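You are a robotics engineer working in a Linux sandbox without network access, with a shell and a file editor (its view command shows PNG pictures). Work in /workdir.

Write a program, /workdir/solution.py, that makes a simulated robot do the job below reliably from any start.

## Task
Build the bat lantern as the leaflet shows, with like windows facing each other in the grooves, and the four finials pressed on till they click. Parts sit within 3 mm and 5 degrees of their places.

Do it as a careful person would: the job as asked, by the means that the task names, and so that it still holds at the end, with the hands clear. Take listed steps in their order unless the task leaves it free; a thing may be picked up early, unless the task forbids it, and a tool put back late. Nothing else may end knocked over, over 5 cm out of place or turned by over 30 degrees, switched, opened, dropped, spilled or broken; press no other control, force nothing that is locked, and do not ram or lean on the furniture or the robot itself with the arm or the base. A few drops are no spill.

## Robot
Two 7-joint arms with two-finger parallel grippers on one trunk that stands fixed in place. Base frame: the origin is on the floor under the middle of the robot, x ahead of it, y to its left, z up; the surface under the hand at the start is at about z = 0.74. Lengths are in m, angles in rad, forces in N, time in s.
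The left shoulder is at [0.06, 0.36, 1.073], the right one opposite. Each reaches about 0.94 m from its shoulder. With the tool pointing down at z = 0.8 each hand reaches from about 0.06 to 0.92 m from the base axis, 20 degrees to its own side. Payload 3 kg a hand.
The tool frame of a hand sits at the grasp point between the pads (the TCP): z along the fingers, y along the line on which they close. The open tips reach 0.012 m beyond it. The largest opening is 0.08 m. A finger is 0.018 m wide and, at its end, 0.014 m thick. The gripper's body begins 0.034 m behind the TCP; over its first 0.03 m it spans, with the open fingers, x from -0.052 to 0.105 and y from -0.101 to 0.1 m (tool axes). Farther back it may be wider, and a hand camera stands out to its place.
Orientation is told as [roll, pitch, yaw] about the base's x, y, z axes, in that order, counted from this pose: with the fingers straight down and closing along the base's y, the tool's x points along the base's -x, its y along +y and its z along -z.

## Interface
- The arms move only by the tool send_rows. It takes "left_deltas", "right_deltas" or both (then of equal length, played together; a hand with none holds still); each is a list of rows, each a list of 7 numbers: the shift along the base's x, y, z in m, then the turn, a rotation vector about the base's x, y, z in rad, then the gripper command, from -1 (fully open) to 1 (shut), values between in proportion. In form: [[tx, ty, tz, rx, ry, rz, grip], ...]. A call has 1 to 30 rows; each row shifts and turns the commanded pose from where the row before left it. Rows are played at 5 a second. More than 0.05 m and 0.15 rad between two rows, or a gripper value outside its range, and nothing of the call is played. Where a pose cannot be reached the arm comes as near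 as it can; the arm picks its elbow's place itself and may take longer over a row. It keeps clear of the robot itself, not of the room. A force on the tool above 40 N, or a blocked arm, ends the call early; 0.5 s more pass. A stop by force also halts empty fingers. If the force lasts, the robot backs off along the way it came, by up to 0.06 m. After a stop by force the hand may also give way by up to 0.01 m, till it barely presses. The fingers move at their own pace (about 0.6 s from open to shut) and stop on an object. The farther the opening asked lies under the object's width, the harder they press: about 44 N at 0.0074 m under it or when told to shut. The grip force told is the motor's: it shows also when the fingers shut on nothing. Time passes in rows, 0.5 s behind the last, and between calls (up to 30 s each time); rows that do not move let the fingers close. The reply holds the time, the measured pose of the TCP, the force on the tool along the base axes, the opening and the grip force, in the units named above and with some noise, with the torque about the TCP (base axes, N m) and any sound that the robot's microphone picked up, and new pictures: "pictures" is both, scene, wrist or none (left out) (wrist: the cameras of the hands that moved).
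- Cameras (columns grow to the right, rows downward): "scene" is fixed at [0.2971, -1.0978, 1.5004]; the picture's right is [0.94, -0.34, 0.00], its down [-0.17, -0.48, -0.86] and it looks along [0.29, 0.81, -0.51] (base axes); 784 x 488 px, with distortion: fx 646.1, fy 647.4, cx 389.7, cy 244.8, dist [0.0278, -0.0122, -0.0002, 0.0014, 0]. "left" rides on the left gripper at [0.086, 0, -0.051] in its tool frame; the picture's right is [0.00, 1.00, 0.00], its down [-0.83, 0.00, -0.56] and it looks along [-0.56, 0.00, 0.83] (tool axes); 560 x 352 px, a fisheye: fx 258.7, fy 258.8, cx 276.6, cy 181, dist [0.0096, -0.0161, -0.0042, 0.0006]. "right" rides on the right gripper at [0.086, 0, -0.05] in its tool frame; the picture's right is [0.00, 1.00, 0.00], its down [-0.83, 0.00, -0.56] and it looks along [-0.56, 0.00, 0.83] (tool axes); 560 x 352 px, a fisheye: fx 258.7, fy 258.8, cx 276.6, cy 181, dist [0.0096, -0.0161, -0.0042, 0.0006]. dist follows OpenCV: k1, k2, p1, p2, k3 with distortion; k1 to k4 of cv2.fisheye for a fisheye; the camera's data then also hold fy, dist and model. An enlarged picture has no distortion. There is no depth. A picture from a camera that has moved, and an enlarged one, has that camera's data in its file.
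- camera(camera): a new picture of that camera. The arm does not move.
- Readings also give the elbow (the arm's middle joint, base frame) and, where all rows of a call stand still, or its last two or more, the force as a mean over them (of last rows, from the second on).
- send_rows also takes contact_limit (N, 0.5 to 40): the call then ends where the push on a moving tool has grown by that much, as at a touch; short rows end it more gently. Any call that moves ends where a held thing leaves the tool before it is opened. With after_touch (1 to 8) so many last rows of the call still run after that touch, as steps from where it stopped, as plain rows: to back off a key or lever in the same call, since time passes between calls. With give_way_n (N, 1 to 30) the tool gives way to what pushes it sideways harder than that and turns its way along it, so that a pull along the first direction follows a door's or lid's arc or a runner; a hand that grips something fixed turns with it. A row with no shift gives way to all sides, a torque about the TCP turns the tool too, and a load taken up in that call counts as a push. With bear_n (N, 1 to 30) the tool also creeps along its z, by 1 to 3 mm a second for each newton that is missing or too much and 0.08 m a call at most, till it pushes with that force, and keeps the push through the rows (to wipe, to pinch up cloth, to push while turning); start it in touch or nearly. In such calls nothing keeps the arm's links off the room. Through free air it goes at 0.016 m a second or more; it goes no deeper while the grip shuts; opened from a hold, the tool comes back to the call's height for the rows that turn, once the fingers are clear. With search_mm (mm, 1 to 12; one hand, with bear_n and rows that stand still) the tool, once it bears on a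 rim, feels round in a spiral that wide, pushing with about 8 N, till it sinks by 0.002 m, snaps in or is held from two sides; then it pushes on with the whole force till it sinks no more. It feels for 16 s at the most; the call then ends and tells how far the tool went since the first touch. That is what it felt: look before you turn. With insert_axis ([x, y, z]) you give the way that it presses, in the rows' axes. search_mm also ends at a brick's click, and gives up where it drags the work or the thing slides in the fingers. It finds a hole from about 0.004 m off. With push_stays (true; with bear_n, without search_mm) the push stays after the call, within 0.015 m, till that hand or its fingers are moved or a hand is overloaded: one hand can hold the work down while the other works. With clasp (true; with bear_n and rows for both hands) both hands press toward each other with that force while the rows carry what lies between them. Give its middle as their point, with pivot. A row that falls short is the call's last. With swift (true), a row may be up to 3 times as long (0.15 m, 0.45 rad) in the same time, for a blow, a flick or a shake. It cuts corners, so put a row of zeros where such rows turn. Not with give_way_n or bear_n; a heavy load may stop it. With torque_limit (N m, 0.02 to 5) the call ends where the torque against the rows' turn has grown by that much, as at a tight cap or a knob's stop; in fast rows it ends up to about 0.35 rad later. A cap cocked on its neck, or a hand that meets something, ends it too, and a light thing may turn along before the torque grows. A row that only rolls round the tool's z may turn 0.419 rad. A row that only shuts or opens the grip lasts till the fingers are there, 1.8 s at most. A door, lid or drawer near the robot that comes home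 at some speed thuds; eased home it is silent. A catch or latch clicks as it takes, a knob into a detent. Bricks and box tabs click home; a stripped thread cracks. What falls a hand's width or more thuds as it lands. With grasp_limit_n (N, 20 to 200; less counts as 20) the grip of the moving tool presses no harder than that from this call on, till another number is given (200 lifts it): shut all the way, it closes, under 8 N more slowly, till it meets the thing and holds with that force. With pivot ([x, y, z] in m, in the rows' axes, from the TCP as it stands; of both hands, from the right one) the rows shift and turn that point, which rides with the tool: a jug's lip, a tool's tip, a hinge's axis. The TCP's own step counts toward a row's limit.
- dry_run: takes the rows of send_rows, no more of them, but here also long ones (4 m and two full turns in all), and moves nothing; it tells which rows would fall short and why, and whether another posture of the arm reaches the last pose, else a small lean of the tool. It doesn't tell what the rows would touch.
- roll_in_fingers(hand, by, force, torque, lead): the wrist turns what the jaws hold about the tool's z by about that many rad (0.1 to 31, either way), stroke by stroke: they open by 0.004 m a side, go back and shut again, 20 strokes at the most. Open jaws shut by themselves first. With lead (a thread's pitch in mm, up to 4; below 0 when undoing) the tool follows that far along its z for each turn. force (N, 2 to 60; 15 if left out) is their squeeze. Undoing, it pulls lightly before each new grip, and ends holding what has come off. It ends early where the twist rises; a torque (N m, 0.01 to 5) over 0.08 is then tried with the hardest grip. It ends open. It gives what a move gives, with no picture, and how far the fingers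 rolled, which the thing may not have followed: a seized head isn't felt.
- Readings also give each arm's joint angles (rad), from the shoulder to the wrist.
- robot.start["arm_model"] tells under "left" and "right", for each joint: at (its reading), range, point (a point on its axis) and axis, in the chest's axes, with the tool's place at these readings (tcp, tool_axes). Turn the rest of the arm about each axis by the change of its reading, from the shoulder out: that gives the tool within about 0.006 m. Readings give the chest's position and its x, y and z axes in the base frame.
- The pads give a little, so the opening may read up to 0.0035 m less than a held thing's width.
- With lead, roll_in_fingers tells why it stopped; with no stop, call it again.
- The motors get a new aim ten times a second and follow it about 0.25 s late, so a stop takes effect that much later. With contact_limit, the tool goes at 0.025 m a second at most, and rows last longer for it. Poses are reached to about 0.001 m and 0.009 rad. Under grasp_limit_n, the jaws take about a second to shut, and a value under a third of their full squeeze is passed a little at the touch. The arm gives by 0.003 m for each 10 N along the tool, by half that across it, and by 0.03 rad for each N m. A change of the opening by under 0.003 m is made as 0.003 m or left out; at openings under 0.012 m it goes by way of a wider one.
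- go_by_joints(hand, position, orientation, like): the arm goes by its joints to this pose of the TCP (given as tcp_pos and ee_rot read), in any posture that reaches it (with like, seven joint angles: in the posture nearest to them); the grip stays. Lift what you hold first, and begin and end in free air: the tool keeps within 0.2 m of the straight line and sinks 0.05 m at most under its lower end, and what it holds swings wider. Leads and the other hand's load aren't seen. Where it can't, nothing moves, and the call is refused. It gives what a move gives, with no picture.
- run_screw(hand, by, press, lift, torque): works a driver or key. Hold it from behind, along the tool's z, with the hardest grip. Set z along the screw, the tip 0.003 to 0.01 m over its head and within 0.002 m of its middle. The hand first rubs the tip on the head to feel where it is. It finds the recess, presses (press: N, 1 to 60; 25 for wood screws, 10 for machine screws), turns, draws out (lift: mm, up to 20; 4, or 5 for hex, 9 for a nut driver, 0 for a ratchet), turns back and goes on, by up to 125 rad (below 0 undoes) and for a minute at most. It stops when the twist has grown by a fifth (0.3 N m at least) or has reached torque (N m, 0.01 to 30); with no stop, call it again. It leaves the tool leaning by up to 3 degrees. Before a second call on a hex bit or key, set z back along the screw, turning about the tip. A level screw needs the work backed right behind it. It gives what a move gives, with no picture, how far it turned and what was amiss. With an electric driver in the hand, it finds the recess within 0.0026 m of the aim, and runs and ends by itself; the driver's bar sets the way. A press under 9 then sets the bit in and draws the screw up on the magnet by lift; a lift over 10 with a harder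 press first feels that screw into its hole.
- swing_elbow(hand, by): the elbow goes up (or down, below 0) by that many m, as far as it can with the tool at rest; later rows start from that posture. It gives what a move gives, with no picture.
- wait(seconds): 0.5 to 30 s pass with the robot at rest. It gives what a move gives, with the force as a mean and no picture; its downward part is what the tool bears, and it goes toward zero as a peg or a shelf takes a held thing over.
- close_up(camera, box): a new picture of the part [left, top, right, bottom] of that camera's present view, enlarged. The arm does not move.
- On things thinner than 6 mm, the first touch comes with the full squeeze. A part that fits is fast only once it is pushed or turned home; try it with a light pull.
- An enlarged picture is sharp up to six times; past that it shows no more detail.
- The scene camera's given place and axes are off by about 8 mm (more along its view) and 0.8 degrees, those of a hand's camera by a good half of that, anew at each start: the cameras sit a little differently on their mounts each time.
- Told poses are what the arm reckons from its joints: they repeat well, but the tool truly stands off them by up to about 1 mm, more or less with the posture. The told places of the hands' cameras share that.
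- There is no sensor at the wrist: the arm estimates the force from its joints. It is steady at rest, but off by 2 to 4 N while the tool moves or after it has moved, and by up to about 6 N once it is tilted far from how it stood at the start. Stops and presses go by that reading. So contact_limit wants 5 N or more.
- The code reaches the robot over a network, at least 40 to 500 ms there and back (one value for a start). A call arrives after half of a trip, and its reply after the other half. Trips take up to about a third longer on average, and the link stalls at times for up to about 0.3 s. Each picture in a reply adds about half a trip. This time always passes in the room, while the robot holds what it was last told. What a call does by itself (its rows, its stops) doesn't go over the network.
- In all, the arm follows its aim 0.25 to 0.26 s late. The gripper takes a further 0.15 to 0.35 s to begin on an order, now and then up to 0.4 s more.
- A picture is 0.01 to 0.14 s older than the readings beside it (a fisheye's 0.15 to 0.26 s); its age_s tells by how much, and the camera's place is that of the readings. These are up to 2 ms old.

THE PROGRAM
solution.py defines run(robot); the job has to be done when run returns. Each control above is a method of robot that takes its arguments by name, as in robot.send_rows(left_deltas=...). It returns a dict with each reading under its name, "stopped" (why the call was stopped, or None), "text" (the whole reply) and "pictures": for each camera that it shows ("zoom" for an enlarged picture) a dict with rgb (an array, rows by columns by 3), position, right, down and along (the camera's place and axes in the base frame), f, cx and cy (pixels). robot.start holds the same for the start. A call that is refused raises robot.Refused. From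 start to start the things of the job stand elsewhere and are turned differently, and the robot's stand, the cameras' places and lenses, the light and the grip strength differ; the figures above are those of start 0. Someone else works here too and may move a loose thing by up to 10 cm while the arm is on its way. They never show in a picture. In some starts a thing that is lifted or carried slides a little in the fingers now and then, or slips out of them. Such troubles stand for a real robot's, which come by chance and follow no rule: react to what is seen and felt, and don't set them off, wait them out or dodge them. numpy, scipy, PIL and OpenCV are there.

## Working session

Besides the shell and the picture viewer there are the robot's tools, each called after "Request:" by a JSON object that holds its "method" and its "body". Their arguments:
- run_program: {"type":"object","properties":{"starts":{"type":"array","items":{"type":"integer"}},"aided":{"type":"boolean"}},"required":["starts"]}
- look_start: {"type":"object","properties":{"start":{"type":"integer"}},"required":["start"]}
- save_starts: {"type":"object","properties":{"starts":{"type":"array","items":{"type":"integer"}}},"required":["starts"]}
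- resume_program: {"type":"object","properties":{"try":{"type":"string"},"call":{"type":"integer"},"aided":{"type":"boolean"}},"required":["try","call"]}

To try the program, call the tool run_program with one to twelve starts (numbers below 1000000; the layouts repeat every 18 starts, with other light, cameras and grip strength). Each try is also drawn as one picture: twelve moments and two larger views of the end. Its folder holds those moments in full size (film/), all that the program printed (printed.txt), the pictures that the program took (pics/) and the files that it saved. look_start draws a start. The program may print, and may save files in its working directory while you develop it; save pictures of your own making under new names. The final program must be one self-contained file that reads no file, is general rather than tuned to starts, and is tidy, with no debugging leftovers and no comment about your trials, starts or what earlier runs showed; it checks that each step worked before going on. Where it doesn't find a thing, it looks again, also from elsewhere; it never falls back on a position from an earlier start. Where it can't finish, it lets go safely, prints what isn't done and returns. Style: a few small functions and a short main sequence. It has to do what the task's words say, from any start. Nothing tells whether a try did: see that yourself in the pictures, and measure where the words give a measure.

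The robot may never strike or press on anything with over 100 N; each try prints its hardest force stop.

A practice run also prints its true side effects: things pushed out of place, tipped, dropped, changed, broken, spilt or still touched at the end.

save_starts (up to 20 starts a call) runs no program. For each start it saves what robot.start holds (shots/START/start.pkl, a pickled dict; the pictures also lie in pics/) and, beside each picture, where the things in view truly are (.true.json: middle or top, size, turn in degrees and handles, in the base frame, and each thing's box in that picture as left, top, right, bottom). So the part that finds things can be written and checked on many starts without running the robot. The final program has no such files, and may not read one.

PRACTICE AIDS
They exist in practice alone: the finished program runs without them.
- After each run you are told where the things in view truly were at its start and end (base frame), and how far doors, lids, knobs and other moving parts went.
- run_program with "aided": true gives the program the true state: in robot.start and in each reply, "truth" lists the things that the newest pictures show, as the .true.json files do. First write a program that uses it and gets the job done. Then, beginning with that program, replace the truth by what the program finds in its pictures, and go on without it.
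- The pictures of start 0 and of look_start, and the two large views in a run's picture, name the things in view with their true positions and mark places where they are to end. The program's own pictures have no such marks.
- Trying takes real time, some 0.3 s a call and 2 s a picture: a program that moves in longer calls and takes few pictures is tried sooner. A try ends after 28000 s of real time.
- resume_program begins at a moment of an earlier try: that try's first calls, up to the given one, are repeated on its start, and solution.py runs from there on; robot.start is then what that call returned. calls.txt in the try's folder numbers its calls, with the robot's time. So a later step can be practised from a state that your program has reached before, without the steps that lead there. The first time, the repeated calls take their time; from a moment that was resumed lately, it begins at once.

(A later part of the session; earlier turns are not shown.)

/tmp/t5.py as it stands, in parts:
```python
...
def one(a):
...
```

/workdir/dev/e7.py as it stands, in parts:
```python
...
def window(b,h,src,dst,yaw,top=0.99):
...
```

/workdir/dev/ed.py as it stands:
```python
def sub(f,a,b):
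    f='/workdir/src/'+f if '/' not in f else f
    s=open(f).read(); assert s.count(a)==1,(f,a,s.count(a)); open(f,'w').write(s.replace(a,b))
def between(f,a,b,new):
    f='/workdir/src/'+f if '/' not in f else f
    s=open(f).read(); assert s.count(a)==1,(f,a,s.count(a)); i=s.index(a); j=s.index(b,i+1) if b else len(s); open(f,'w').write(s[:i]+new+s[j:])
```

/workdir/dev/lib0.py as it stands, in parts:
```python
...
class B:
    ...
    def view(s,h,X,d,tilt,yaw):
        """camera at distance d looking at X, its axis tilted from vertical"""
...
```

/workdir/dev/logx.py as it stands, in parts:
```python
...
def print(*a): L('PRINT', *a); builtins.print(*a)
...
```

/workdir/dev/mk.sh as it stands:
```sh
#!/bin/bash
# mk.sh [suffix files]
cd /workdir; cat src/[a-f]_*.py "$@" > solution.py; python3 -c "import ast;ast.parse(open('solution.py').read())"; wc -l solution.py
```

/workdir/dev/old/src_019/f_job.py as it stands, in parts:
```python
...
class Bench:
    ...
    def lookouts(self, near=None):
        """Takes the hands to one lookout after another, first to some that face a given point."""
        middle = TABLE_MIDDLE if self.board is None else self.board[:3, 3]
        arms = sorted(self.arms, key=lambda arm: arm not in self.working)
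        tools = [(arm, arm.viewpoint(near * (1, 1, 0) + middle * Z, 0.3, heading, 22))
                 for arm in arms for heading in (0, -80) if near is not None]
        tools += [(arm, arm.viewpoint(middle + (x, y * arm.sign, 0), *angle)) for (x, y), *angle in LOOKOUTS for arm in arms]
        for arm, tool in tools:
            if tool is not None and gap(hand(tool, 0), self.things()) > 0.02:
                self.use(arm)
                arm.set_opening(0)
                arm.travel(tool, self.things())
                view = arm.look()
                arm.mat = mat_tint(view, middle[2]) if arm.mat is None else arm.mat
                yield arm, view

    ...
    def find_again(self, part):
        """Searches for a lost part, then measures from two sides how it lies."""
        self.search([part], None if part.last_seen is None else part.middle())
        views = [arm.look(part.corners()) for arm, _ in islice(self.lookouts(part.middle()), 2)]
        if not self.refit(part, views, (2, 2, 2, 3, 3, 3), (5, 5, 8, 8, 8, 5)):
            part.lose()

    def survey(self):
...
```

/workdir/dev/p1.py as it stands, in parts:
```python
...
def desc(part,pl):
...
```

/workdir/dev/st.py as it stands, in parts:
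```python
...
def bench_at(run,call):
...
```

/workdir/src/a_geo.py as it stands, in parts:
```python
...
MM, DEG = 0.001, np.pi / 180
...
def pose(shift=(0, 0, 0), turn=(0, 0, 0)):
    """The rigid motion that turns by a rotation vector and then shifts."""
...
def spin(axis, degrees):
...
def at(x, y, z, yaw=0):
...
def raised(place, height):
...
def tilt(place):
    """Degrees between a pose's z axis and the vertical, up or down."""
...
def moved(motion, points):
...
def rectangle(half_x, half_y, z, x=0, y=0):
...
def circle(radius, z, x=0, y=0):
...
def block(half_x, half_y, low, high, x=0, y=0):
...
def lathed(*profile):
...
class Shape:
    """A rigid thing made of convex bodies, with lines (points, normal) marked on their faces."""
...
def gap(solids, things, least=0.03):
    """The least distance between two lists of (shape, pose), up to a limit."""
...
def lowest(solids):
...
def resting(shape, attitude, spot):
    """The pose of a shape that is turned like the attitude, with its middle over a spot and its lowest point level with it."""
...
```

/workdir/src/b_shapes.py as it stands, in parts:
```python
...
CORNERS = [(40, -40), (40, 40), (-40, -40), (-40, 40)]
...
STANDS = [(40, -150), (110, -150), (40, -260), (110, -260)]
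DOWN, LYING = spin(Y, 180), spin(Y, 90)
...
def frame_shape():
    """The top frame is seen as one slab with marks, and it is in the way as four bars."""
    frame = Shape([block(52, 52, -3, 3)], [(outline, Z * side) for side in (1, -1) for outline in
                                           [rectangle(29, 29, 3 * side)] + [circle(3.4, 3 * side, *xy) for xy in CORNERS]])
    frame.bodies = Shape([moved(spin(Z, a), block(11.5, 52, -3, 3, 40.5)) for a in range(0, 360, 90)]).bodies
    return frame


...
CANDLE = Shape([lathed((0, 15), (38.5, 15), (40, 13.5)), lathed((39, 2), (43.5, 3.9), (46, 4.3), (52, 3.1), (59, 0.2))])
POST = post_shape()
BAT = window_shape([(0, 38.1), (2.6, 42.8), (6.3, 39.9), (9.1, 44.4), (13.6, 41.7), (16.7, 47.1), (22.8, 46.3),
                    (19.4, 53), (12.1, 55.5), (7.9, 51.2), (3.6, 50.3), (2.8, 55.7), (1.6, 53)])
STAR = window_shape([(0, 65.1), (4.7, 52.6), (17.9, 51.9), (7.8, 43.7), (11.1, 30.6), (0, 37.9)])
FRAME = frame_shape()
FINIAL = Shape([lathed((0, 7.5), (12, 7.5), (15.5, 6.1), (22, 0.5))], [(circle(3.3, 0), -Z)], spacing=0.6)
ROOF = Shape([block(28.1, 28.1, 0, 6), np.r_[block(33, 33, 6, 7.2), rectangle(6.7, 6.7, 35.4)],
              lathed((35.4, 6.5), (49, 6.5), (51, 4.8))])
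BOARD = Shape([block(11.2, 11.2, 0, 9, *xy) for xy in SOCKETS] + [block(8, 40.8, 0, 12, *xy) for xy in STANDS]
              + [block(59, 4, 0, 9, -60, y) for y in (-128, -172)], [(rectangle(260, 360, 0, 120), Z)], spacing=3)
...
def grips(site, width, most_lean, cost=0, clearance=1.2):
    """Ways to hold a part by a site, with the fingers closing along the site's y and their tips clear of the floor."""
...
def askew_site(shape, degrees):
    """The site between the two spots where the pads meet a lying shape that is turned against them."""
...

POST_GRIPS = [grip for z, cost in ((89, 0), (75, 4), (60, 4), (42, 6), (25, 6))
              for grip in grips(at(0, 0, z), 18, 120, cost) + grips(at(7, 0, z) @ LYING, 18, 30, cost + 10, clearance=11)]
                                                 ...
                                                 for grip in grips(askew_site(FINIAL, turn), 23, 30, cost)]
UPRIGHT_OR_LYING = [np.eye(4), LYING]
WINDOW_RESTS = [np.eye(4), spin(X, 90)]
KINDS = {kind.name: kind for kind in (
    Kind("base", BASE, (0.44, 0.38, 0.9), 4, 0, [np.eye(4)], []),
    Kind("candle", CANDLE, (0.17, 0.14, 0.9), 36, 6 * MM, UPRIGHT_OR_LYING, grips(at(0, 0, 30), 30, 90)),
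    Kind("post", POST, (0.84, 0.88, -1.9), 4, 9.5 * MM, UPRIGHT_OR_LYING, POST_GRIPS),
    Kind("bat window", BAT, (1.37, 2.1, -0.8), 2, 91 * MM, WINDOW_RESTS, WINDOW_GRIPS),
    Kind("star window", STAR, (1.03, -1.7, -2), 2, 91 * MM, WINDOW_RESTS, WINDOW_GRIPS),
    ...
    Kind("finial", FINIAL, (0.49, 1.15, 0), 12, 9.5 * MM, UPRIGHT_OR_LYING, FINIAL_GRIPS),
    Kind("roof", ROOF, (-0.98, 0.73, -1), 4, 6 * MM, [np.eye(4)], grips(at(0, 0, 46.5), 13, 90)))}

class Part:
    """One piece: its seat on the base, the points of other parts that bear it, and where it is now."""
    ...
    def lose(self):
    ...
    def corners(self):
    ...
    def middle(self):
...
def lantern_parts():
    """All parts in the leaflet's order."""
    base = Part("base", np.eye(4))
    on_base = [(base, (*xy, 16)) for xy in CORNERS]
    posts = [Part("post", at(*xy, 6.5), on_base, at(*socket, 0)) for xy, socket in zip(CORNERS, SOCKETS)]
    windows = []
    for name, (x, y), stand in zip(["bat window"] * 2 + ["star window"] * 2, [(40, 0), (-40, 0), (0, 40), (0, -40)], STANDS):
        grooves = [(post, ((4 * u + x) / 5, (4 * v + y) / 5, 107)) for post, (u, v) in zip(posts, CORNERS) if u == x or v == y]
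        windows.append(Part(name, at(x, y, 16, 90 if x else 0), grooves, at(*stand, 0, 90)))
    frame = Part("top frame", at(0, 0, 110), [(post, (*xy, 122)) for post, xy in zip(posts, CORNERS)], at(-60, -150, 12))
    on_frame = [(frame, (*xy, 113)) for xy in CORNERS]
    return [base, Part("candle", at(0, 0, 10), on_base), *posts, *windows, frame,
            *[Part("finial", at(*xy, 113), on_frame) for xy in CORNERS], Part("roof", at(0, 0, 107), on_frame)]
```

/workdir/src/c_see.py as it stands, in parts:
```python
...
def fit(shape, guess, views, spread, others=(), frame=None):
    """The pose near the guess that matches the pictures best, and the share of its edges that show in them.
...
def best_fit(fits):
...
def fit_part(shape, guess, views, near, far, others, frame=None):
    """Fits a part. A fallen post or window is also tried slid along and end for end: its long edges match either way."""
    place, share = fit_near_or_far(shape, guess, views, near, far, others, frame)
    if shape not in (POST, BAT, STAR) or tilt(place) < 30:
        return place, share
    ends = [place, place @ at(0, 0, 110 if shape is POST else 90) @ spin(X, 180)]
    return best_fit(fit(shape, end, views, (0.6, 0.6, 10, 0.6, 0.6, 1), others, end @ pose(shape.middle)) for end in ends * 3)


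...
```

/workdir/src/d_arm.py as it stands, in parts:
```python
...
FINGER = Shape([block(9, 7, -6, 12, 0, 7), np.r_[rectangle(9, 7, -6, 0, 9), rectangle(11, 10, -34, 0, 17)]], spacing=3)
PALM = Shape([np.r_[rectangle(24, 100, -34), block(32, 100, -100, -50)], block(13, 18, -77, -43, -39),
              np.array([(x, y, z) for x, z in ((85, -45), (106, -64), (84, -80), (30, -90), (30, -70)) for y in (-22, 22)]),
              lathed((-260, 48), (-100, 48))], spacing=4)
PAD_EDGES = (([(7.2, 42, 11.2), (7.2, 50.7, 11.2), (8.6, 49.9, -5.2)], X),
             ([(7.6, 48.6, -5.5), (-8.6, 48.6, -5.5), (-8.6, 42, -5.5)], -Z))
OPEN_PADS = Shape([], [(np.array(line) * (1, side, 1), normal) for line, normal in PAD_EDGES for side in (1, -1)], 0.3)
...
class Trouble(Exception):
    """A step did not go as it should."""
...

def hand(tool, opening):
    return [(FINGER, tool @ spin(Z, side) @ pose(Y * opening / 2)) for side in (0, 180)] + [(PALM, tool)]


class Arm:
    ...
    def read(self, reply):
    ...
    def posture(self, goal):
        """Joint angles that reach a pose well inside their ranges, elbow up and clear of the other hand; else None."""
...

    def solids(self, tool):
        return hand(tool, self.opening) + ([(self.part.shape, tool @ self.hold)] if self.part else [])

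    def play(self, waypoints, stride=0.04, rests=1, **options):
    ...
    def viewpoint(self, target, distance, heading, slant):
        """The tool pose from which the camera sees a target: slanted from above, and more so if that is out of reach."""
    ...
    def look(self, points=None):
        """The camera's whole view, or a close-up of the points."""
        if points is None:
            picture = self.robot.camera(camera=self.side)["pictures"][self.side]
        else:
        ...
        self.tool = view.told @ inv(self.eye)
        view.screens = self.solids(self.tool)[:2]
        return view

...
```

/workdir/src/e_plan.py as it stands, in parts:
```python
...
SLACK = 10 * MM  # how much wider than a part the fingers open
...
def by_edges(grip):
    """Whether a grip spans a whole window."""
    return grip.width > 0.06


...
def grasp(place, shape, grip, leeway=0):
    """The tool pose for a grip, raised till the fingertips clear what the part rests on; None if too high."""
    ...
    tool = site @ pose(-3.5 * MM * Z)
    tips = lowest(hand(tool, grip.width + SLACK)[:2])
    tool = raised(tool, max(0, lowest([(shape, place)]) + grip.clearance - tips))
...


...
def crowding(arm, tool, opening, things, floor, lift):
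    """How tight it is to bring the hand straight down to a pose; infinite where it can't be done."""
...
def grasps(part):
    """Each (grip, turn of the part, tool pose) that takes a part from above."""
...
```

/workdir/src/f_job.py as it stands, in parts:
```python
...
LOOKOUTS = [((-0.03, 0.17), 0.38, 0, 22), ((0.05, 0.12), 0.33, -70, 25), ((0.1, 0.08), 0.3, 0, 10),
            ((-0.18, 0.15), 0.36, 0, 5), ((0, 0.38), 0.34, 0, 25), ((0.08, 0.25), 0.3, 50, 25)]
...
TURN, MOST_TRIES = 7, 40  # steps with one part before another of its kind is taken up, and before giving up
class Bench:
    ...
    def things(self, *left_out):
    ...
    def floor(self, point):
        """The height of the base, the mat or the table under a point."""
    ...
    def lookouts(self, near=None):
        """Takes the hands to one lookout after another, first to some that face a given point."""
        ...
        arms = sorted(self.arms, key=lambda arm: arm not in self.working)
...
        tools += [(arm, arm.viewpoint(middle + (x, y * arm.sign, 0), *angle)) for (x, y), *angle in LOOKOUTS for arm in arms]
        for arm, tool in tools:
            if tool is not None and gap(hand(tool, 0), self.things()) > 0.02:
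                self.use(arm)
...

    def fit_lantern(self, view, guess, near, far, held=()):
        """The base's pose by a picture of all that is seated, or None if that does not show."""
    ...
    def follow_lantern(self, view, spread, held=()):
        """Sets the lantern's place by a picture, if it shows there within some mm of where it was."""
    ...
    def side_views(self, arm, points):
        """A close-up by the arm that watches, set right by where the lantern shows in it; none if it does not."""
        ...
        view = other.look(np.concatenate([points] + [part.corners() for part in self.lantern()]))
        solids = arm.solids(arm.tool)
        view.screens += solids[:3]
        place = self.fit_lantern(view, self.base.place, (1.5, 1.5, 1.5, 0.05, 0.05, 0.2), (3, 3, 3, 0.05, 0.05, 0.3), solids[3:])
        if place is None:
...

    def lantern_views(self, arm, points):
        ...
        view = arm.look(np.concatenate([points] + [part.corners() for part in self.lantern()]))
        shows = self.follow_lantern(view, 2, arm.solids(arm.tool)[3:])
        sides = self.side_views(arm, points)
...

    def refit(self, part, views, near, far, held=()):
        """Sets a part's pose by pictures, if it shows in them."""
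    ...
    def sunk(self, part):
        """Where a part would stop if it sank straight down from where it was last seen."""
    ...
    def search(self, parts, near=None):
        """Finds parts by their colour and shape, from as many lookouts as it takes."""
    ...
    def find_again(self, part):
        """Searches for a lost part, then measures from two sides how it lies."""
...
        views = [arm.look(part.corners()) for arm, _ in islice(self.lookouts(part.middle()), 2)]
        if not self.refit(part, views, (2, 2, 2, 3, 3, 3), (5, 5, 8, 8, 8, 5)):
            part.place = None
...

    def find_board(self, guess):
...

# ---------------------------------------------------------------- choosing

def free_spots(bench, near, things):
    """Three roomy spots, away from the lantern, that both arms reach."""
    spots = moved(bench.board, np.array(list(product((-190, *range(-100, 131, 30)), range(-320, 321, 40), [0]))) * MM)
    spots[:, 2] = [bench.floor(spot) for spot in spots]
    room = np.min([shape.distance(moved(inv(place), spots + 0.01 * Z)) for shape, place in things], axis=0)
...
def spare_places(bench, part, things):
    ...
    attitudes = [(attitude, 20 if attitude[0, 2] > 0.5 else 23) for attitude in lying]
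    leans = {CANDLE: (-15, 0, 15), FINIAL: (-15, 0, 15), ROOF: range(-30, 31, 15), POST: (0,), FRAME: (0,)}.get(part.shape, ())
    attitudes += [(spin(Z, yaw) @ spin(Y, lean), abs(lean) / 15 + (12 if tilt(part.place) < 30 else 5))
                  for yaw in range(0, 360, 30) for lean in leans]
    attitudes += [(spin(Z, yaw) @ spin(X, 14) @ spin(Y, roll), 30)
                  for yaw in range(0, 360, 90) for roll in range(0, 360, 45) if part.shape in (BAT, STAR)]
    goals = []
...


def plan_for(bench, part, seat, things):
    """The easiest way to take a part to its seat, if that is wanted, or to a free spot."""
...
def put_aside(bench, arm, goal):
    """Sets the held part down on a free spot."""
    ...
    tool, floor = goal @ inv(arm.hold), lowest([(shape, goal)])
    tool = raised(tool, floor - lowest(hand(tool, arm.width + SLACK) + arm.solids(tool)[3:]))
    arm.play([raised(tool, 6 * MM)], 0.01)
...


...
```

```bash
cd /workdir; cat > /tmp/e.py <<'EOF'
exec(open('/workdir/dev/ed.py').read())
F='/workdir/src/f_job.py'
sub(F,'''        tools = [(arm, arm.viewpoint(near * (1, 1, 0) + middle * Z, 0.3, heading, 22))
                 for arm in arms for heading in (0, -80) if near is not None]
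''','''        tools = [(arm, arm.viewpoint(near, 0.3, heading, 22)) for arm in arms for heading in (0, -80) if near is not None]
''')
sub(F,'''        self.search([part], None if part.last_seen is None else part.middle())
        views = [arm.look(part.corners()) for arm, _ in islice(self.lookouts(part.middle()), 2)]
        if not self.refit(part, views, (2, 2, 2, 3, 3, 3), (5, 5, 8, 8, 8, 5)):
            part.lose()
''','''        self.search([part], None if part.last_seen is None else moved(self.sunk(part), part.shape.middle))
        views = [arm.look(part.corners()) for arm, _ in islice(self.lookouts(part.middle()), 2)]
        if not self.refit(part, views, (2, 2, 2, 3, 3, 3), (5, 5, 8, 8, 8, 5)):
            part.place = None
            raise Trouble(f"what was found is not the {part.kind.name}")
''')
EOF
python3 /tmp/e.py; cat > /tmp/t10.py <<'EOF'
exec(open('/tmp/t5.py').read().split("import re")[0])
from multiprocessing import Pool
def f(c):
    b=bench_at('020_start61',c); p=b.parts[15]; return (c,tilt(p.place).round(),p.place[2,2].round(2),np.round(p.middle(),3),one(('020_start61',c,15)))
with Pool(2) as pool:
    for r in pool.imap(f,(909,948,979,1010,1038,1069)): print(r,flush=True)
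EOF
timeout 560 python3 /tmp/t10.py
```

```text
(909, np.float64(48.0), np.float64(-0.67), array([ 0.625, -0.104,  0.767]), '61 909 12s sw14,h57[-72 -19] sw0,h58[-105    0] roo:r-69/45>94/-45(10.0)')
(948, np.float64(57.0), np.float64(-0.54), array([ 0.596, -0.116,  0.764]), '61 948 21s Tsw14,h48[-105    0] Tsw14,h48[-101  -27] Tsw0,h48[-72 -19] Tsw0,h48[-58 -16] sw0,h49[-39 -23]')
(979, np.float64(57.0), np.float64(-0.55), array([ 0.582, -0.115,  0.764]), '61 979 18s Tsw14,h48[-105    0] Tsw0,h48[-72 -19] Tsw0,h48[-72 -19] Tsw0,h49[-60   0] sw0,h49[-39 -23]')
(1010, np.float64(57.0), np.float64(-0.55), array([ 0.568, -0.115,  0.764]), '61 1010 16s Tsw14,h48[-101  -27] Tsw0,h48[-72 -19] Tsw0,h48[-58 -16] Tsw0,h49[-45   0] Tsw0,h13[-45   0]')
(1038, np.float64(57.0), np.float64(-0.55), array([ 0.453, -0.108,  0.758]), '61 1038 2s sw0,h48[-45   0] roo:r7/45>94/-45(9.6)')
(1069, np.float64(57.0), np.float64(-0.55), array([ 0.418, -0.112,  0.758]), '61 1069 2s sw0,h48[-45   0] roo:r29/45>94/-45(9.5)')
```

```bash
cd /workdir; cat > /tmp/t11.py <<'EOF'
exec(open('/tmp/t5.py').read().split("import re")[0])
b=bench_at('020_start61',1069); p=b.parts[15]
print(np.round(p.place,3)); fl=b.floor(p.middle()); print(fl, lowest([(p.shape,p.place)]))
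for grip, yaw in product(p.kind.grips, range(0, 360, 90)):
    site=p.place@spin(Z,yaw)@grip.site
    if site[2,2]<-0.5 and abs(site[2,1])<0.45:
        tool=grasp(p.place@spin(Z,yaw),p.shape,grip)
        print(yaw,tilt(site).round(), np.round(site[:3,3],4), tool is not None, [crowding(a,tool,0.023,b.things(),fl,0.055) for a in b.arms] if tool is not None else '', gap(hand(tool,0.023),[(p.shape,p.place)]) if tool is not None else '')
EOF
python3 /tmp/t11.py
```

```text
[[-0.494  0.472  0.73   0.399]
 [ 0.87   0.273  0.411 -0.123]
 [-0.005  0.838 -0.545  0.772]
 [ 0.     0.     0.     1.   ]]
0.7398743256468937 0.7398743256468938
270 33.0 [ 0.4333 -0.1037  0.7467] True [inf, inf] 0.0017859644259323616
270 48.0 [ 0.4333 -0.1037  0.7467] True [inf, inf] 0.0010651969939896692
90 48.0 [ 0.4333 -0.1037  0.7467] True [inf, inf] 0.0010651969939896692
90 33.0 [ 0.4333 -0.1037  0.7467] True [inf, inf] 0.0017859644259323616
```

```bash
cd /workdir; cat > /tmp/t11.py <<'EOF'
exec(open('/tmp/t5.py').read().split("import re")[0])
b=bench_at('020_start61',1069); p=b.parts[15]
P0=p.place.copy(); c=p.middle()
for xy in ((0.42,-0.11),(0.5,-0.25),(0.55,0.1),(0.7,0.3)):
  for hd in range(0,360,45):
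    p.place=pose([*xy,0])@spin(Z,hd-29)@pose(-c*(1,1,0))@P0; p.place=raised(p.place,b.floor(p.middle())-lowest([(p.shape,p.place)]))
    fl=b.floor(p.middle()); th=[t for t in b.things(p)]
    o=[]
    for grip,turn,tool in grasps(p):
        o.append('%d:%s%s/%.0f/%.1f'%(tilt(tool)*np.sign(tool[2,0]),*['lr'[i] if a.posture(tool) is not None else '-' for i,a in enumerate(b.arms)],(lowest([(PALM,tool)])-fl)/MM,gap(hand(tool,0.023),[(p.shape,p.place)])/MM))
    pl=plan_for(b,p,True,th)
    print(xy,hd,o,pl and desc(p,pl))
EOF
python3 /tmp/t11.py
```

```text
(0.42, -0.11) 0 ['33:lr/24/1.8', '48:lr/6/1.1', '-48:lr/-20/1.1', '-33:lr/8/1.8'] None
(0.42, -0.11) 45 ['33:lr/24/1.8', '48:lr/6/1.1', '-48:lr/-20/1.1', '-33:lr/8/1.8'] None
(0.42, -0.11) 90 ['33:lr/24/1.8', '48:lr/6/1.1', '-48:lr/-20/1.1', '-33:lr/8/1.8'] None
(0.42, -0.11) 135 ['33:-r/24/1.8', '48:-r/6/1.1', '-48:-r/-20/1.1', '-33:--/8/1.8'] None
(0.42, -0.11) 180 ['33:lr/24/1.8', '48:lr/6/1.1', '-48:-r/-20/1.1', '-33:-r/8/1.8'] None
(0.42, -0.11) 225 ['33:l-/24/1.8', '48:l-/6/1.1', '-48:--/-20/1.1', '-33:--/8/1.8'] None
(0.42, -0.11) 270 ['33:-r/24/1.8', '48:-r/6/1.1', '-48:-r/-20/1.1', '-33:-r/8/1.8'] None
(0.42, -0.11) 315 ['33:lr/24/1.8', '48:-r/6/1.1', '-48:-r/-20/1.1', '-33:lr/8/1.8'] None
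(0.5, -0.25) 0 ['33:-r/24/1.8', '48:-r/6/1.1', '-48:-r/-20/1.1', '-33:-r/8/1.8'] None
(0.5, -0.25) 45 ['33:lr/24/1.8', '48:lr/6/1.1', '-48:lr/-20/1.1', '-33:lr/8/1.8'] None
(0.5, -0.25) 90 ['33:lr/24/1.8', '48:lr/6/1.1', '-48:lr/-20/1.1', '-33:l-/8/1.8'] None
(0.5, -0.25) 135 ['33:-r/24/1.8', '48:-r/6/1.1', '-48:-r/-20/1.1', '-33:--/8/1.8'] None
(0.5, -0.25) 180 ['33:--/24/1.8', '48:--/6/1.1', '-48:--/-20/1.1', '-33:--/8/1.8'] None
(0.5, -0.25) 225 ['33:-r/24/1.8', '48:-r/6/1.1', '-48:-r/-20/1.1', '-33:-r/8/1.8'] None
(0.5, -0.25) 270 ['33:-r/24/1.8', '48:-r/6/1.1', '-48:-r/-20/1.1', '-33:-r/8/1.8'] None
(0.5, -0.25) 315 ['33:-r/24/1.8', '48:-r/6/1.1', '-48:-r/-20/1.1', '-33:-r/8/1.8'] None
(0.55, 0.1) 0 ['33:lr/24/1.8', '48:l-/6/1.1', '-48:l-/-20/1.1', '-33:lr/8/1.8'] None
(0.55, 0.1) 45 ['33:l-/24/1.8', '48:l-/6/1.1', '-48:l-/-20/1.1', '-33:l-/8/1.8'] None
(0.55, 0.1) 90 ['33:lr/24/1.8', '48:l-/6/1.1', '-48:l-/-20/1.1', '-33:l-/8/1.8'] None
(0.55, 0.1) 135 ['33:-r/24/1.8', '48:l-/6/1.1', '-48:l-/-20/1.1', '-33:--/8/1.8'] None
(0.55, 0.1) 180 ['33:lr/24/1.8', '48:lr/6/1.1', '-48:l-/-20/1.1', '-33:--/8/1.8'] None
(0.55, 0.1) 225 ['33:l-/24/1.8', '48:l-/6/1.1', '-48:--/-20/1.1', '-33:--/8/1.8'] None
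(0.55, 0.1) 270 ['33:lr/24/1.8', '48:lr/6/1.1', '-48:-r/-20/1.1', '-33:-r/8/1.8'] None
(0.55, 0.1) 315 ['33:lr/24/1.8', '48:lr/6/1.1', '-48:lr/-20/1.1', '-33:lr/8/1.8'] None
(0.7, 0.3) 0 ['33:l-/24/1.8', '48:--/6/1.1', '-48:--/-20/1.1', '-33:l-/8/1.8'] None
(0.7, 0.3) 45 ['33:l-/24/1.8', '48:l-/6/1.1', '-48:l-/-20/1.1', '-33:l-/8/1.8'] None
(0.7, 0.3) 90 ['33:l-/24/1.8', '48:l-/6/1.1', '-48:l-/-20/1.1', '-33:l-/8/1.8'] None
(0.7, 0.3) 135 ['33:l-/24/1.8', '48:l-/6/1.1', '-48:l-/-20/1.1', '-33:l-/8/1.8'] None
(0.7, 0.3) 180 ['33:--/24/1.8', '48:--/6/1.1', '-48:--/-20/1.1', '-33:--/8/1.8'] None
(0.7, 0.3) 225 ['33:l-/24/1.8', '48:l-/6/1.1', '-48:--/-20/1.1', '-33:--/8/1.8'] None
(0.7, 0.3) 270 ['33:l-/24/1.8', '48:l-/6/1.1', '-48:--/-20/1.1', '-33:--/8/1.8'] None
(0.7, 0.3) 315 ['33:l-/24/1.8', '48:--/6/1.1', '-48:--/-20/1.1', '-33:--/8/1.8'] None
```

```bash
cd /workdir; cat > /tmp/e.py <<'EOF'
exec(open('/workdir/dev/ed.py').read())
sub('b_shapes.py','''[np.eye(4)], grips(at(0, 0, 46.5), 13, 90)))}''','''[np.eye(4)],
         grips(at(0, 0, 46.5), 13, 45) + grips(at(0, 0, 6.6), 66, 150, 10, clearance=0)))}''')
sub('f_job.py','ROOF: range(-30, 31, 15)','ROOF: range(-60, 61, 15)')
sub('e_plan.py','"""Whether a grip spans a whole window."""','"""Whether a grip spans a whole window or roof."""')
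EOF
python3 /tmp/e.py; sed -i "s/print(xy,hd,o,pl and desc(p,pl))/print(xy,hd,pl and (desc(p,pl),tilt(pl.goal).round()))/" /tmp/t11.py; python3 /tmp/t11.py; grep -n "roof" dev/old/src_019/b_shapes.py | head
```

```text
(0.42, -0.11) 0 ('rooE:r-179/-33>0/30*(24.3)', np.float64(60.0))
(0.42, -0.11) 45 ('rooE:r-134/-33>0/30*(24.3)', np.float64(60.0))
(0.42, -0.11) 90 ('rooE:l-89/-33>0/30*(24.7)', np.float64(60.0))
(0.42, -0.11) 135 ('rooE:r135/33>90/-30*(25.1)', np.float64(60.0))
(0.42, -0.11) 180 ('rooE:l0/-18>0/45*(24.7)', np.float64(60.0))
(0.42, -0.11) 225 ('rooE:l-134/33>-90/-30*(25.2)', np.float64(60.0))
(0.42, -0.11) 270 ('rooE:r90/-33>0/30*(24.6)', np.float64(60.0))
(0.42, -0.11) 315 ('rooE:r135/-33>0/29*(24.3)', np.float64(60.0))
(0.5, -0.25) 0 ('rooE:r-179/-33>0/30*(24.3)', np.float64(60.0))
(0.5, -0.25) 45 ('rooE:r-134/-33>0/30*(24.3)', np.float64(60.0))
(0.5, -0.25) 90 ('rooE:r90/33>90/-30*(24.8)', np.float64(60.0))
(0.5, -0.25) 135 ('rooE:r135/33>90/-30*(25.4)', np.float64(60.0))
(0.5, -0.25) 180 None
(0.5, -0.25) 225 ('rooE:r45/-33>0/29*(25.0)', np.float64(60.0))
(0.5, -0.25) 270 ('rooE:r90/-33>0/30*(24.3)', np.float64(60.0))
(0.5, -0.25) 315 ('rooE:r135/-33>0/29*(24.2)', np.float64(60.0))
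(0.55, 0.1) 0 ('rooE:l-179/-18>0/45*(27.5)', np.float64(60.0))
(0.55, 0.1) 45 None
(0.55, 0.1) 90 ('rooE:l-89/-33>0/30*(24.4)', np.float64(60.0))
(0.55, 0.1) 135 ('rooE:r-44/-18>90/45*(25.3)', np.float64(60.0))
(0.55, 0.1) 180 ('rooE:r0/-33>0/30*(24.5)', np.float64(60.0))
(0.55, 0.1) 225 None
(0.55, 0.1) 270 ('rooE:r90/-18>90/45*(25.2)', np.float64(60.0))
(0.55, 0.1) 315 None
(0.7, 0.3) 0 ('rooE:l-179/-33>0/30*(24.8)', np.float64(60.0))
(0.7, 0.3) 45 ('rooE:l-134/-33>0/30*(24.6)', np.float64(60.0))
(0.7, 0.3) 90 ('rooE:l-89/-33>0/30*(24.3)', np.float64(60.0))
(0.7, 0.3) 135 ('rooE:l-44/-33>0/30*(24.4)', np.float64(60.0))
(0.7, 0.3) 180 None
(0.7, 0.3) 225 ('rooE:l45/-18>0/45*(24.8)', np.float64(60.0))
(0.7, 0.3) 270 ('rooE:l-89/33>-90/-30*(25.1)', np.float64(60.0))
(0.7, 0.3) 315 ('rooE:l-44/33>-90/-30*(25.1)', np.float64(60.0))
84:    Kind("roof", ROOF, (-0.98, 0.73, -1), 4, 6 * MM, [np.eye(4)], grips(at(0, 0, 46.5), 13, 30)))}
118:            *[Part("finial", at(*xy, 113), on_frame) for xy in CORNERS], Part("roof", at(0, 0, 107), on_frame)]
```

```bash
cd /workdir; sed -i 's/grips(at(0, 0, 46.5), 13, 45)/grips(at(0, 0, 46.5), 13, 30)/' src/b_shapes.py; cat > /tmp/s1.py <<'EOF'
import glob,re,numpy as np
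out=[]
for f in sorted(glob.glob('/workdir/runs/0[12][0-9]_start*/log.txt')):
    if int(f.split('/')[-2][:3])<16: continue
    cur=None
    for l in open(f):
        m=re.search(r'advance =+ (.*?) #',l)
        if m: cur=m.group(1)
        m=re.search(r'nof#(\d+) POST sh ([\d.]+) \((.*?)\)',l)
        if m and cur and 'window' in cur: out.append((float(m.group(2)),f.split('/')[-2],m.group(1),m.group(3)))
out.sort(); print(len(out)); print(*out[:14],sep='\n'); print(np.percentile([o[0] for o in out],[1,5,50]))
EOF
python3 /tmp/s1.py; timeout 500 python3 dev/p1.py 0 3 16 5
```

```text
394
(0.46, '020_start56', '155', '0.38/342 0.50/564')
(0.53, '020_start56', '154', '0.69/318 0.39/331')
(0.75, '016_start35', '118', '0.74/306 0.77/361')
(0.83, '020_start59', '139', '0.94/257 0.75/349')
(0.84, '016_start21', '100', '0.85/723 0.84/602')
(0.84, '016_start32', '206', '0.85/418 0.84/361')
(0.84, '019_start49', '202', '0.72/541 0.93/725')
(0.84, '020_start56', '101', '0.76/478 0.93/421')
(0.84, '020_start56', '142', '0.84/329 0.83/341')
(0.85, '018_start39', '92', '0.84/720 0.86/556')
(0.85, '018_start45', '332', '0.73/556 0.94/725')
(0.85, '019_start50', '242', '0.79/555 0.90/725')
(0.85, '020_start56', '143', '0.81/464 0.87/571')
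(0.85, '020_start60', '130', '0.88/327 0.83/389')
[0.8393 0.8665 0.93  ]
0 47.9 fin:l153/15>-90/14*(26.2) c p p p p b b s s t fin:l-83/45>-90/-30*(13.6) fin:r29/-15>0/-14(6.4) fin:l0/45>-90/-29*(13.1) f fin:l-40/0>59/0*(25.3) fin:l180/-30>0/44*(13.2) f fin:r74/-30>90/44*(13.3) f r
3 50.4 can:l-74/-30>-59/-30(6.2) p p p p batE:r0/-30>0/-30(8.5) batE:r0/-30>0/-30(8.5) s staE:r0/-14>90/-14(6.4) t fin:l-92/0>-60/0*(25.4) fin:l180/-30>-90/44*(13.5) fin:l30/-14>-30/-14(6.8) fin:l-92/0>-105/0*(24.9) fin:l0/45>-90/-29*(13.0) f fin:l-83/45>-90/-30*(15.4) f fin:l-67/0>0/0*(22.2) fin:l180/-30>-90/44*(13.5) f r
16 40.0 fin:r-23/-15>15/-15*(28.1) fin:r-71/45>90/-30*(13.8) can:r-1/45>90/-30*(13.0) c p p p p b b s s t fin:l0/45>-90/-29*(13.3) f fin:r179/-15>29/-14(6.4) fin:r4/-30>0/44*(13.8) f fin:r-9/0>59/0*(24.6) fin:r0/45>90/-29*(13.2) f r
5 41.6 c p p p p b b s s t fin:l41/-30>0/44*(16.0) f fin:l151/-30>0/44*(13.7) f fin:l31/-30>0/44*(13.4) f fin:l-97/45>-90/-30*(13.3) f r
```

```bash
cd /workdir; mkdir -p dev/old/src_021pre; cp src/*.py dev/old/src_021pre/; dev/mk.sh; awk 'length>120 {print FILENAME": "FNR": "length": "$0}' src/*.py; python3 -m pyflakes solution.py 2>&1 | head; python3 - <<'EOF'
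import ast,re,collections
s=open('/workdir/solution.py').read(); t=ast.parse(s)
words=collections.Counter(re.findall(r'[A-Za-z_]\w*',s))
names=[n.name for n in ast.walk(t) if isinstance(n,(ast.FunctionDef,ast.ClassDef))]+[x.id for n in t.body if isinstance(n,ast.Assign) for tg in n.targets for x in ast.walk(tg) if isinstance(x,ast.Name)]+[a.asname or a.name for n in t.body if isinstance(n,(ast.Import,ast.ImportFrom)) for a in n.names]
print([n for n in names if words[n]<2])
print(sorted([(n.end_lineno-n.lineno+1,n.name) for n in ast.walk(t) if isinstance(n,ast.FunctionDef)])[-12:])
EOF
```

```text
1406 solution.py
src/a_geo.py: 166: 127:     """The pose of a shape that is turned like the attitude, with its middle over a spot and its lowest point level with it."""
src/b_shapes.py: 30: 123:                                            [rectangle(29, 29, 3 * side)] + [circle(3.4, 3 * side, *xy) for xy in CORNERS]])
src/b_shapes.py: 47: 123: BACKDROP = Shape([np.r_[rectangle(100, 212, 0, 278), rectangle(5, 212, 262, 333)], block(10, 600, 0, 600, 395)], spacing=8)
src/b_shapes.py: 63: 126:     return pose(np.mean([shape.corners[abs(reach - end) < 0.6 * MM].mean(0) for end in (reach.min(), reach.max())], 0)) @ turn
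src/b_shapes.py: 67: 122:               for grip in grips(at(0, 0, z), 18, 120, cost) + grips(at(7, 0, z) @ LYING, 18, 30, cost + 10, clearance=11)]
src/b_shapes.py: 70: 121: WINDOW_GRIPS += [grip for x, z, side in ((0, 83, 0), (26, 81, 45), (28, 60, 90), (28, 30, 90), (26, 9, 135), (0, 7, 180))
src/b_shapes.py: 72: 129: FINIAL_GRIPS = grips(at(0, 0, 10.5), 15, 105) + [grip for askew, cost in ((15, 5), (30, 12), (45, 12), (60, 3), (75, 3), (90, 3))
src/b_shapes.py: 115: 125:     for name, (x, y), stand in zip(["bat window"] * 2 + ["star window"] * 2, [(40, 0), (-40, 0), (0, 40), (0, -40)], STANDS):
src/b_shapes.py: 116: 127:         grooves = [(post, ((4 * u + x) / 5, (4 * v + y) / 5, 107)) for post, (u, v) in zip(posts, CORNERS) if u == x or v == y]
src/b_shapes.py: 118: 121:     frame = Part("top frame", at(0, 0, 110), [(post, (*xy, 122)) for post, xy in zip(posts, CORNERS)], at(-60, -150, 12))
src/c_see.py: 152: 121:     """Fits a part. A fallen post or window is also tried slid along and end for end: its long edges match either way."""
src/c_see.py: 157: 126:     return best_fit(fit(shape, end, views, (0.6, 0.6, 10, 0.6, 0.6, 1), others, end @ pose(shape.middle)) for end in ends * 3)
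src/c_see.py: 184: 122:     palette = [kind.tint, (0, 0, 0), (0, 0, -1), (0.49, 0.51, 0.3), (0.49, 0.51, -0.7)] + [k.tint for k in KINDS.values()]
src/d_arm.py: 7: 124:               np.array([(x, y, z) for x, z in ((85, -45), (106, -64), (84, -80), (30, -90), (30, -70)) for y in (-22, 22)]),
src/d_arm.py: 139: 121:         """The tool pose from which the camera sees a target: slanted from above, and more so if that is out of reach."""
src/e_plan.py: 175: 128:                 if all(crowding(arm, pose(shift * share) @ tool, 0, things, floor, 0.04) < 6 for share in (1, 0.5, 0.25, 0.75)):
src/f_job.py: 21: 123:         return fixed + [(part.shape, part.place) for part in self.parts if part.place is not None and part not in left_out]
src/f_job.py: 39: 127:         found = np.array([moved(bearer.place @ inv(bearer.seat), point) for (bearer, _), point in zip(part.supports, planned)])
src/f_job.py: 61: 122:         tools = [(arm, arm.viewpoint(near, 0.3, heading, 22)) for arm in arms for heading in (0, -80) if near is not None]
src/f_job.py: 62: 125:         tools += [(arm, arm.viewpoint(middle + (x, y * arm.sign, 0), *angle)) for (x, y), *angle in LOOKOUTS for arm in arms]
src/f_job.py: 94: 129:         place = self.fit_lantern(view, self.base.place, (1.5, 1.5, 1.5, 0.05, 0.05, 0.2), (3, 3, 3, 0.05, 0.05, 0.3), solids[3:])
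src/f_job.py: 172: 133:         return best_fit(fit(BOARD, guess, views, (wide, wide, 0.3, 0.05, 0.05, wide / 5), others) for wide in (5, 20, 50, 50, 50))[0]
src/f_job.py: 219: 127:     """Goals on free spots: standing, or lying, best with the top away from the robot; for a window, also about to lie down."""
src/f_job.py: 223: 127:     leans = {CANDLE: (-15, 0, 15), FINIAL: (-15, 0, 15), ROOF: range(-60, 61, 15), POST: (0,), FRAME: (0,)}.get(part.shape, ())
src/f_job.py: 269: 124:     due = min((part for part in waiting if part.kind is waiting[0].kind), key=lambda part: part.tries // TURN, default=None)
src/f_job.py: 287: 121:         views = [arm.look(part.corners())] + (bench.side_views(arm, part.corners()) if part.shape in (BAT, STAR) else [])
src/f_job.py: 326: 124:         shows = bench.refit(bearer, views, (0.7, 0.7, 0.4, 0.7, 0.7, 1.5), (1.5, 1.5, 1, 2, 2, 2), arm.solids(arm.tool)[3:])
src/f_job.py: 483: 122:                 put_aside(bench, arm, resting(arm.part.shape, held, next(free_spots(bench, held[:3, 3], bench.things()))))
python3.13: No module named pyflakes
['run']
[(16, 'best_sweep'), (16, 'travel'), (17, 'rough_fit'), (17, 'survey'), (18, 'advance'), (18, 'sweeps'), (19, 'best_plan'), (19, 'play'), (20, '__init__'), (21, 'fit'), (28, 'calibrate'), (30, 'pick')]
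```

```bash
cd /workdir; cat > /tmp/e.py <<'EOF'
exec(open('/workdir/dev/ed.py').read())
sub('a_geo.py','"""The pose of a shape that is turned like the attitude, with its middle over a spot and its lowest point level with it."""','"""The pose in which a shape, turned like the attitude, rests on the floor with its middle over a spot."""')
between('b_shapes.py','    frame = Shape([block(52, 52, -3, 3)]','    frame.bodies','''    outlines = [rectangle(29, 29, 3)] + [circle(3.4, 3, *xy) for xy in CORNERS]
    frame = Shape([block(52, 52, -3, 3)], [(line * (1, 1, side), Z * side) for side in (1, -1) for line in outlines])
''')
sub('b_shapes.py','''BACKDROP = Shape([np.r_[rectangle(100, 212, 0, 278), rectangle(5, 212, 262, 333)], block(10, 600, 0, 600, 395)], spacing=8)''',
'''LEAFLET = np.r_[rectangle(100, 212, 0, 278), rectangle(5, 212, 262, 333)]
BACKDROP = Shape([LEAFLET, block(10, 600, 0, 600, 395)], spacing=8)''')
sub('b_shapes.py','''    return pose(np.mean([shape.corners[abs(reach - end) < 0.6 * MM].mean(0) for end in (reach.min(), reach.max())], 0)) @ turn
''','''    spots = [shape.corners[abs(reach - end) < 0.6 * MM].mean(0) for end in (reach.min(), reach.max())]
    return pose(np.mean(spots, axis=0)) @ turn
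''')
between('b_shapes.py','POST_GRIPS = ','UPRIGHT_OR_LYING = ','''def post_grips():
    """Across the post, with the fingers along it or at right angles to it."""
    for z, cost in ((89, 0), (75, 4), (60, 4), (42, 6), (25, 6)):
        yield from grips(at(0, 0, z), 18, 120, cost)
        yield from grips(at(7, 0, z) @ LYING, 18, 30, cost + 10, clearance=11)


def window_grips():
    """By the faces at the top, by the side edges, or by the faces anywhere round the rim."""
    yield from grips(at(0, 0, 79), 3, 15)
    for z, cost in ((80, 2), (62, 5), (40, 8), (15, 8)):
        yield from grips(at(0, 0, z, 90), 69, 135, cost, clearance=0)
    for x, z, side in ((0, 83, 0), (26, 81, 45), (28, 60, 90), (28, 30, 90), (26, 9, 135), (0, 7, 180)):
        yield from grips(at(x, 0, z) @ spin(Y, side), 3, 45, 10)


def finial_grips():
    """Across the finial, or askew between its tip and its foot."""
    yield from grips(at(0, 0, 10.5), 15, 105)
    for askew, cost in ((15, 5), (30, 12), (45, 12), (60, 3), (75, 3), (90, 3)):
        for turn in {askew, 180 - askew, 180 + askew, 360 - askew}:
            yield from grips(askew_site(FINIAL, turn), 23, 30, cost)


''')
s=open('/workdir/src/b_shapes.py').read()
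s=s.replace('POST_GRIPS','[*post_grips()]').replace('WINDOW_GRIPS','[*window_grips()]').replace('FINIAL_GRIPS','[*finial_grips()]')
open('/workdir/src/b_shapes.py','w').write(s)
between('b_shapes.py','    windows = []\n','    on_frame = ','''    windows, names = [], ["bat window"] * 2 + ["star window"] * 2
    for name, (x, y), stand in zip(names, [(40, 0), (-40, 0), (0, 40), (0, -40)], STANDS):
        grooves = [(post, ((4 * u + x) / 5, (4 * v + y) / 5, 107))
                   for post, (u, v) in zip(posts, CORNERS) if u == x or v == y]
        windows.append(Part(name, at(x, y, 16, 90 if x else 0), grooves, at(*stand, 0, 90)))
    on_pins = [(post, (*xy, 122)) for post, xy in zip(posts, CORNERS)]
    frame = Part("top frame", at(0, 0, 110), on_pins, at(-60, -150, 12))
''')
sub('c_see.py','"""Fits a part. A fallen post or window is also tried slid along and end for end: its long edges match either way."""','"""Fits a part. A fallen post or window is also tried slid along and end for end, as its long edges still match."""')
sub('c_see.py','''    return best_fit(fit(shape, end, views, (0.6, 0.6, 10, 0.6, 0.6, 1), others, end @ pose(shape.middle)) for end in ends * 3)
''','''    lengthwise = (0.6, 0.6, 10, 0.6, 0.6, 1)
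    return best_fit(fit(shape, end, views, lengthwise, others, end @ pose(shape.middle)) for end in ends * 3)
''')
sub('c_see.py','''    palette = [kind.tint, (0, 0, 0), (0, 0, -1), (0.49, 0.51, 0.3), (0.49, 0.51, -0.7)] + [k.tint for k in KINDS.values()]
''','''    mat_and_wood = [(0, 0, 0), (0, 0, -1), (0.49, 0.51, 0.3), (0.49, 0.51, -0.7)]
    palette = [kind.tint] + mat_and_wood + [other.tint for other in KINDS.values()]
''')
between('d_arm.py','PALM = Shape(','PAD_EDGES','''CAMERA_PROFILE = ((85, -45), (106, -64), (84, -80), (30, -90), (30, -70))
PALM = Shape([np.r_[rectangle(24, 100, -34), block(32, 100, -100, -50)], block(13, 18, -77, -43, -39),
              np.array([(x, y, z) for x, z in CAMERA_PROFILE for y in (-22, 22)]), lathed((-260, 48), (-100, 48))],
             spacing=4)
''')
sub('d_arm.py','slanted from above, and more so if that is out of reach."""','slanted from above, more so if that is out of reach."""')
sub('e_plan.py','''                if all(crowding(arm, pose(shift * share) @ tool, 0, things, floor, 0.04) < 6 for share in (1, 0.5, 0.25, 0.75)):
''','''                stations = (pose(shift * share) @ tool for share in (1, 0.5, 0.25, 0.75))
                if all(crowding(arm, station, 0, things, floor, 0.04) < 6 for station in stations):
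''')
F='f_job.py'
sub(F,'''        return fixed + [(part.shape, part.place) for part in self.parts if part.place is not None and part not in left_out]
''','''        known = [part for part in self.parts if part.place is not None and part not in left_out]
        return fixed + [(part.shape, part.place) for part in known]
''')
sub(F,'''        found = np.array([moved(bearer.place @ inv(bearer.seat), point) for (bearer, _), point in zip(part.supports, planned)])
''','''        found = np.array([moved(bearer.place @ inv(bearer.seat), np.multiply(point, MM))
                          for bearer, point in part.supports])
''')
between(F,'        tools = [(arm, arm.viewpoint(near, 0.3','            if tool is not None and gap','''        sights = [] if near is None else [(arm, near, (0.3, heading, 22)) for arm in arms for heading in (0, -80)]
        sights += [(arm, middle + (x, y * arm.sign, 0), angle) for (x, y), *angle in LOOKOUTS for arm in arms]
        for arm, target, angle in sights:
            tool = arm.viewpoint(target, *angle)
''')
sub(F,'''        place = self.fit_lantern(view, self.base.place, (1.5, 1.5, 1.5, 0.05, 0.05, 0.2), (3, 3, 3, 0.05, 0.05, 0.3), solids[3:])
''','''        near, far = (1.5, 1.5, 1.5, 0.05, 0.05, 0.2), (3, 3, 3, 0.05, 0.05, 0.3)
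        place = self.fit_lantern(view, self.base.place, near, far, solids[3:])
''')
sub(F,'''        return best_fit(fit(BOARD, guess, views, (wide, wide, 0.3, 0.05, 0.05, wide / 5), others) for wide in (5, 20, 50, 50, 50))[0]
''','''        spreads = [(wide, wide, 0.3, 0.05, 0.05, wide / 5) for wide in (5, 20, 50, 50, 50)]
        return best_fit(fit(BOARD, guess, views, spread, others) for spread in spreads)[0]
''')
sub(F,'''"""Goals on free spots: standing, or lying, best with the top away from the robot; for a window, also about to lie down."""''','''"""Goals on free spots: standing, lying (best with the top away from the robot), or a window about to lie down."""''')
sub(F,'''    leans = {CANDLE: (-15, 0, 15), FINIAL: (-15, 0, 15), ROOF: range(-60, 61, 15), POST: (0,), FRAME: (0,)}.get(part.shape, ())
    attitudes += [(spin(Z, yaw) @ spin(Y, lean), abs(lean) / 15 + (12 if tilt(part.place) < 30 else 5))
                  for yaw in range(0, 360, 30) for lean in leans]
''','''    attitudes += [(spin(Z, yaw) @ spin(Y, lean), abs(lean) / 15 + (12 if tilt(part.place) < 30 else 5))
                  for yaw in range(0, 360, 30) for lean in SELF_RIGHTING.get(part.shape, ())]
''')
sub(F,'''# ---------------------------------------------------------------- choosing

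''','''# ---------------------------------------------------------------- choosing

SELF_RIGHTING = {CANDLE: (-15, 0, 15), FINIAL: (-15, 0, 15), ROOF: range(-60, 61, 15), POST: (0,), FRAME: (0,)}


''')
sub(F,'''    due = min((part for part in waiting if part.kind is waiting[0].kind), key=lambda part: part.tries // TURN, default=None)
''','''    alike = [part for part in waiting if part.kind is waiting[0].kind]
    due = min(alike, key=lambda part: part.tries // TURN, default=None)
''')
sub(F,'''        views = [arm.look(part.corners())] + (bench.side_views(arm, part.corners()) if part.shape in (BAT, STAR) else [])
''','''        views = [arm.look(part.corners())]
        views += bench.side_views(arm, part.corners()) if part.shape in WINDOWS else []
''')
sub(F,'''        shows = bench.refit(bearer, views, (0.7, 0.7, 0.4, 0.7, 0.7, 1.5), (1.5, 1.5, 1, 2, 2, 2), arm.solids(arm.tool)[3:])
''','''        shows = bench.refit(bearer, views, (0.7, 0.7, 0.4, 0.7, 0.7, 1.5), (1.5, 1.5, 1, 2, 2, 2), arm.load(arm.tool))
''')
sub(F,'''                put_aside(bench, arm, resting(arm.part.shape, held, next(free_spots(bench, held[:3, 3], bench.things()))))
''','''                spot = next(free_spots(bench, held[:3, 3], bench.things()))
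                put_aside(bench, arm, resting(arm.part.shape, held, spot))
''')
sub('d_arm.py','''    def solids(self, tool):
        return hand(tool, self.opening) + ([(self.part.shape, tool @ self.hold)] if self.part else [])
''','''    def load(self, tool):
        return [(self.part.shape, tool @ self.hold)] if self.part else []

    def solids(self, tool):
        return hand(tool, self.opening) + self.load(tool)
''')
sub('d_arm.py','view.screens = self.solids(self.tool)[:2]','view.screens = fingers(self.tool, self.opening)')
sub('d_arm.py','''def hand(tool, opening):
    return [(FINGER, tool @ spin(Z, side) @ pose(Y * opening / 2)) for side in (0, 180)] + [(PALM, tool)]
''','''def fingers(tool, opening):
    return [(FINGER, tool @ spin(Z, side) @ pose(Y * opening / 2)) for side in (0, 180)]


def hand(tool, opening):
    return fingers(tool, opening) + [(PALM, tool)]
''')
sub('e_plan.py','lowest(hand(tool, grip.width + SLACK)[:2])','lowest(fingers(tool, grip.width + SLACK))')
sub(F,'''        solids = arm.solids(arm.tool)
        view.screens += solids[:3]
''','''        view.screens += hand(arm.tool, arm.opening)
''')
sub(F,'near, far, solids[3:])','near, far, arm.load(arm.tool))')
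sub(F,'self.follow_lantern(view, 2, arm.solids(arm.tool)[3:])','self.follow_lantern(view, 2, arm.load(arm.tool))')
sub(F,'arm.solids(tool)[3:]','arm.load(tool)')
sub('b_shapes.py','FRAME = frame_shape()\n','WINDOWS = (BAT, STAR)\nFRAME = frame_shape()\n')
s=open('/workdir/src/'+F).read(); s=s.replace('in (BAT, STAR)','in WINDOWS'); open('/workdir/src/'+F,'w').write(s)
sub('c_see.py','(POST, BAT, STAR)','(POST, *WINDOWS)')
EOF
python3 /tmp/e.py; awk 'length>120 {print FILENAME": "FNR": "length": "$0}' src/*.py; dev/mk.sh; grep -n "\[3:\]\|\[:2\]\|\[:3\]" src/f_job.py | head -20
cat > /tmp/cmp.py <<'EOF'
import glob,numpy as np
def load(d):
    g={}; exec(''.join(open(f).read() for f in sorted(glob.glob(d+'/[a-f]_*.py'))),g); return g
A,B=load('/workdir/dev/old/src_021pre'),load('/workdir/src')
for n in 'BASE CANDLE POST BAT STAR FRAME FINIAL ROOF BOARD BACKDROP FINGER PALM OPEN_PADS'.split():
    assert np.allclose(A[n].points,B[n].points) and np.allclose(A[n].normals,B[n].normals) and all(np.allclose(a,b) for a,b in zip(A[n].bodies,B[n].bodies)),n
for k in A['KINDS']:
    a,b=A['KINDS'][k].grips,B['KINDS'][k].grips; assert len(a)==len(b) and all(np.allclose(x.site,y.site) and x[1:]==y[1:] for x,y in zip(a,b)),k
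for p,q in zip(A['lantern_parts'](),B['lantern_parts']()):
    assert np.allclose(p.seat,q.seat) and [s[1] for s in p.supports]==[s[1] for s in q.supports]
print('same')
EOF
python3 /tmp/cmp.py; timeout 300 python3 dev/p1.py 5
```

```text
1446 solution.py
28:        return self.base.seated and abs(moved(inv(self.base.place), point)[:2]).max() < BASE.half[0]
same
5 45.0 c p p p p b b s s t fin:l41/-30>0/44*(16.0) f fin:l151/-30>0/44*(13.7) f fin:l31/-30>0/44*(13.4) f fin:l-97/45>-90/-30*(13.3) f r
```

```bash
cd /workdir; mkdir -p dev/old/src_021; cp src/*.py dev/old/src_021/; dev/mk.sh dev/logx.py
```

```text
1571 solution.py
```

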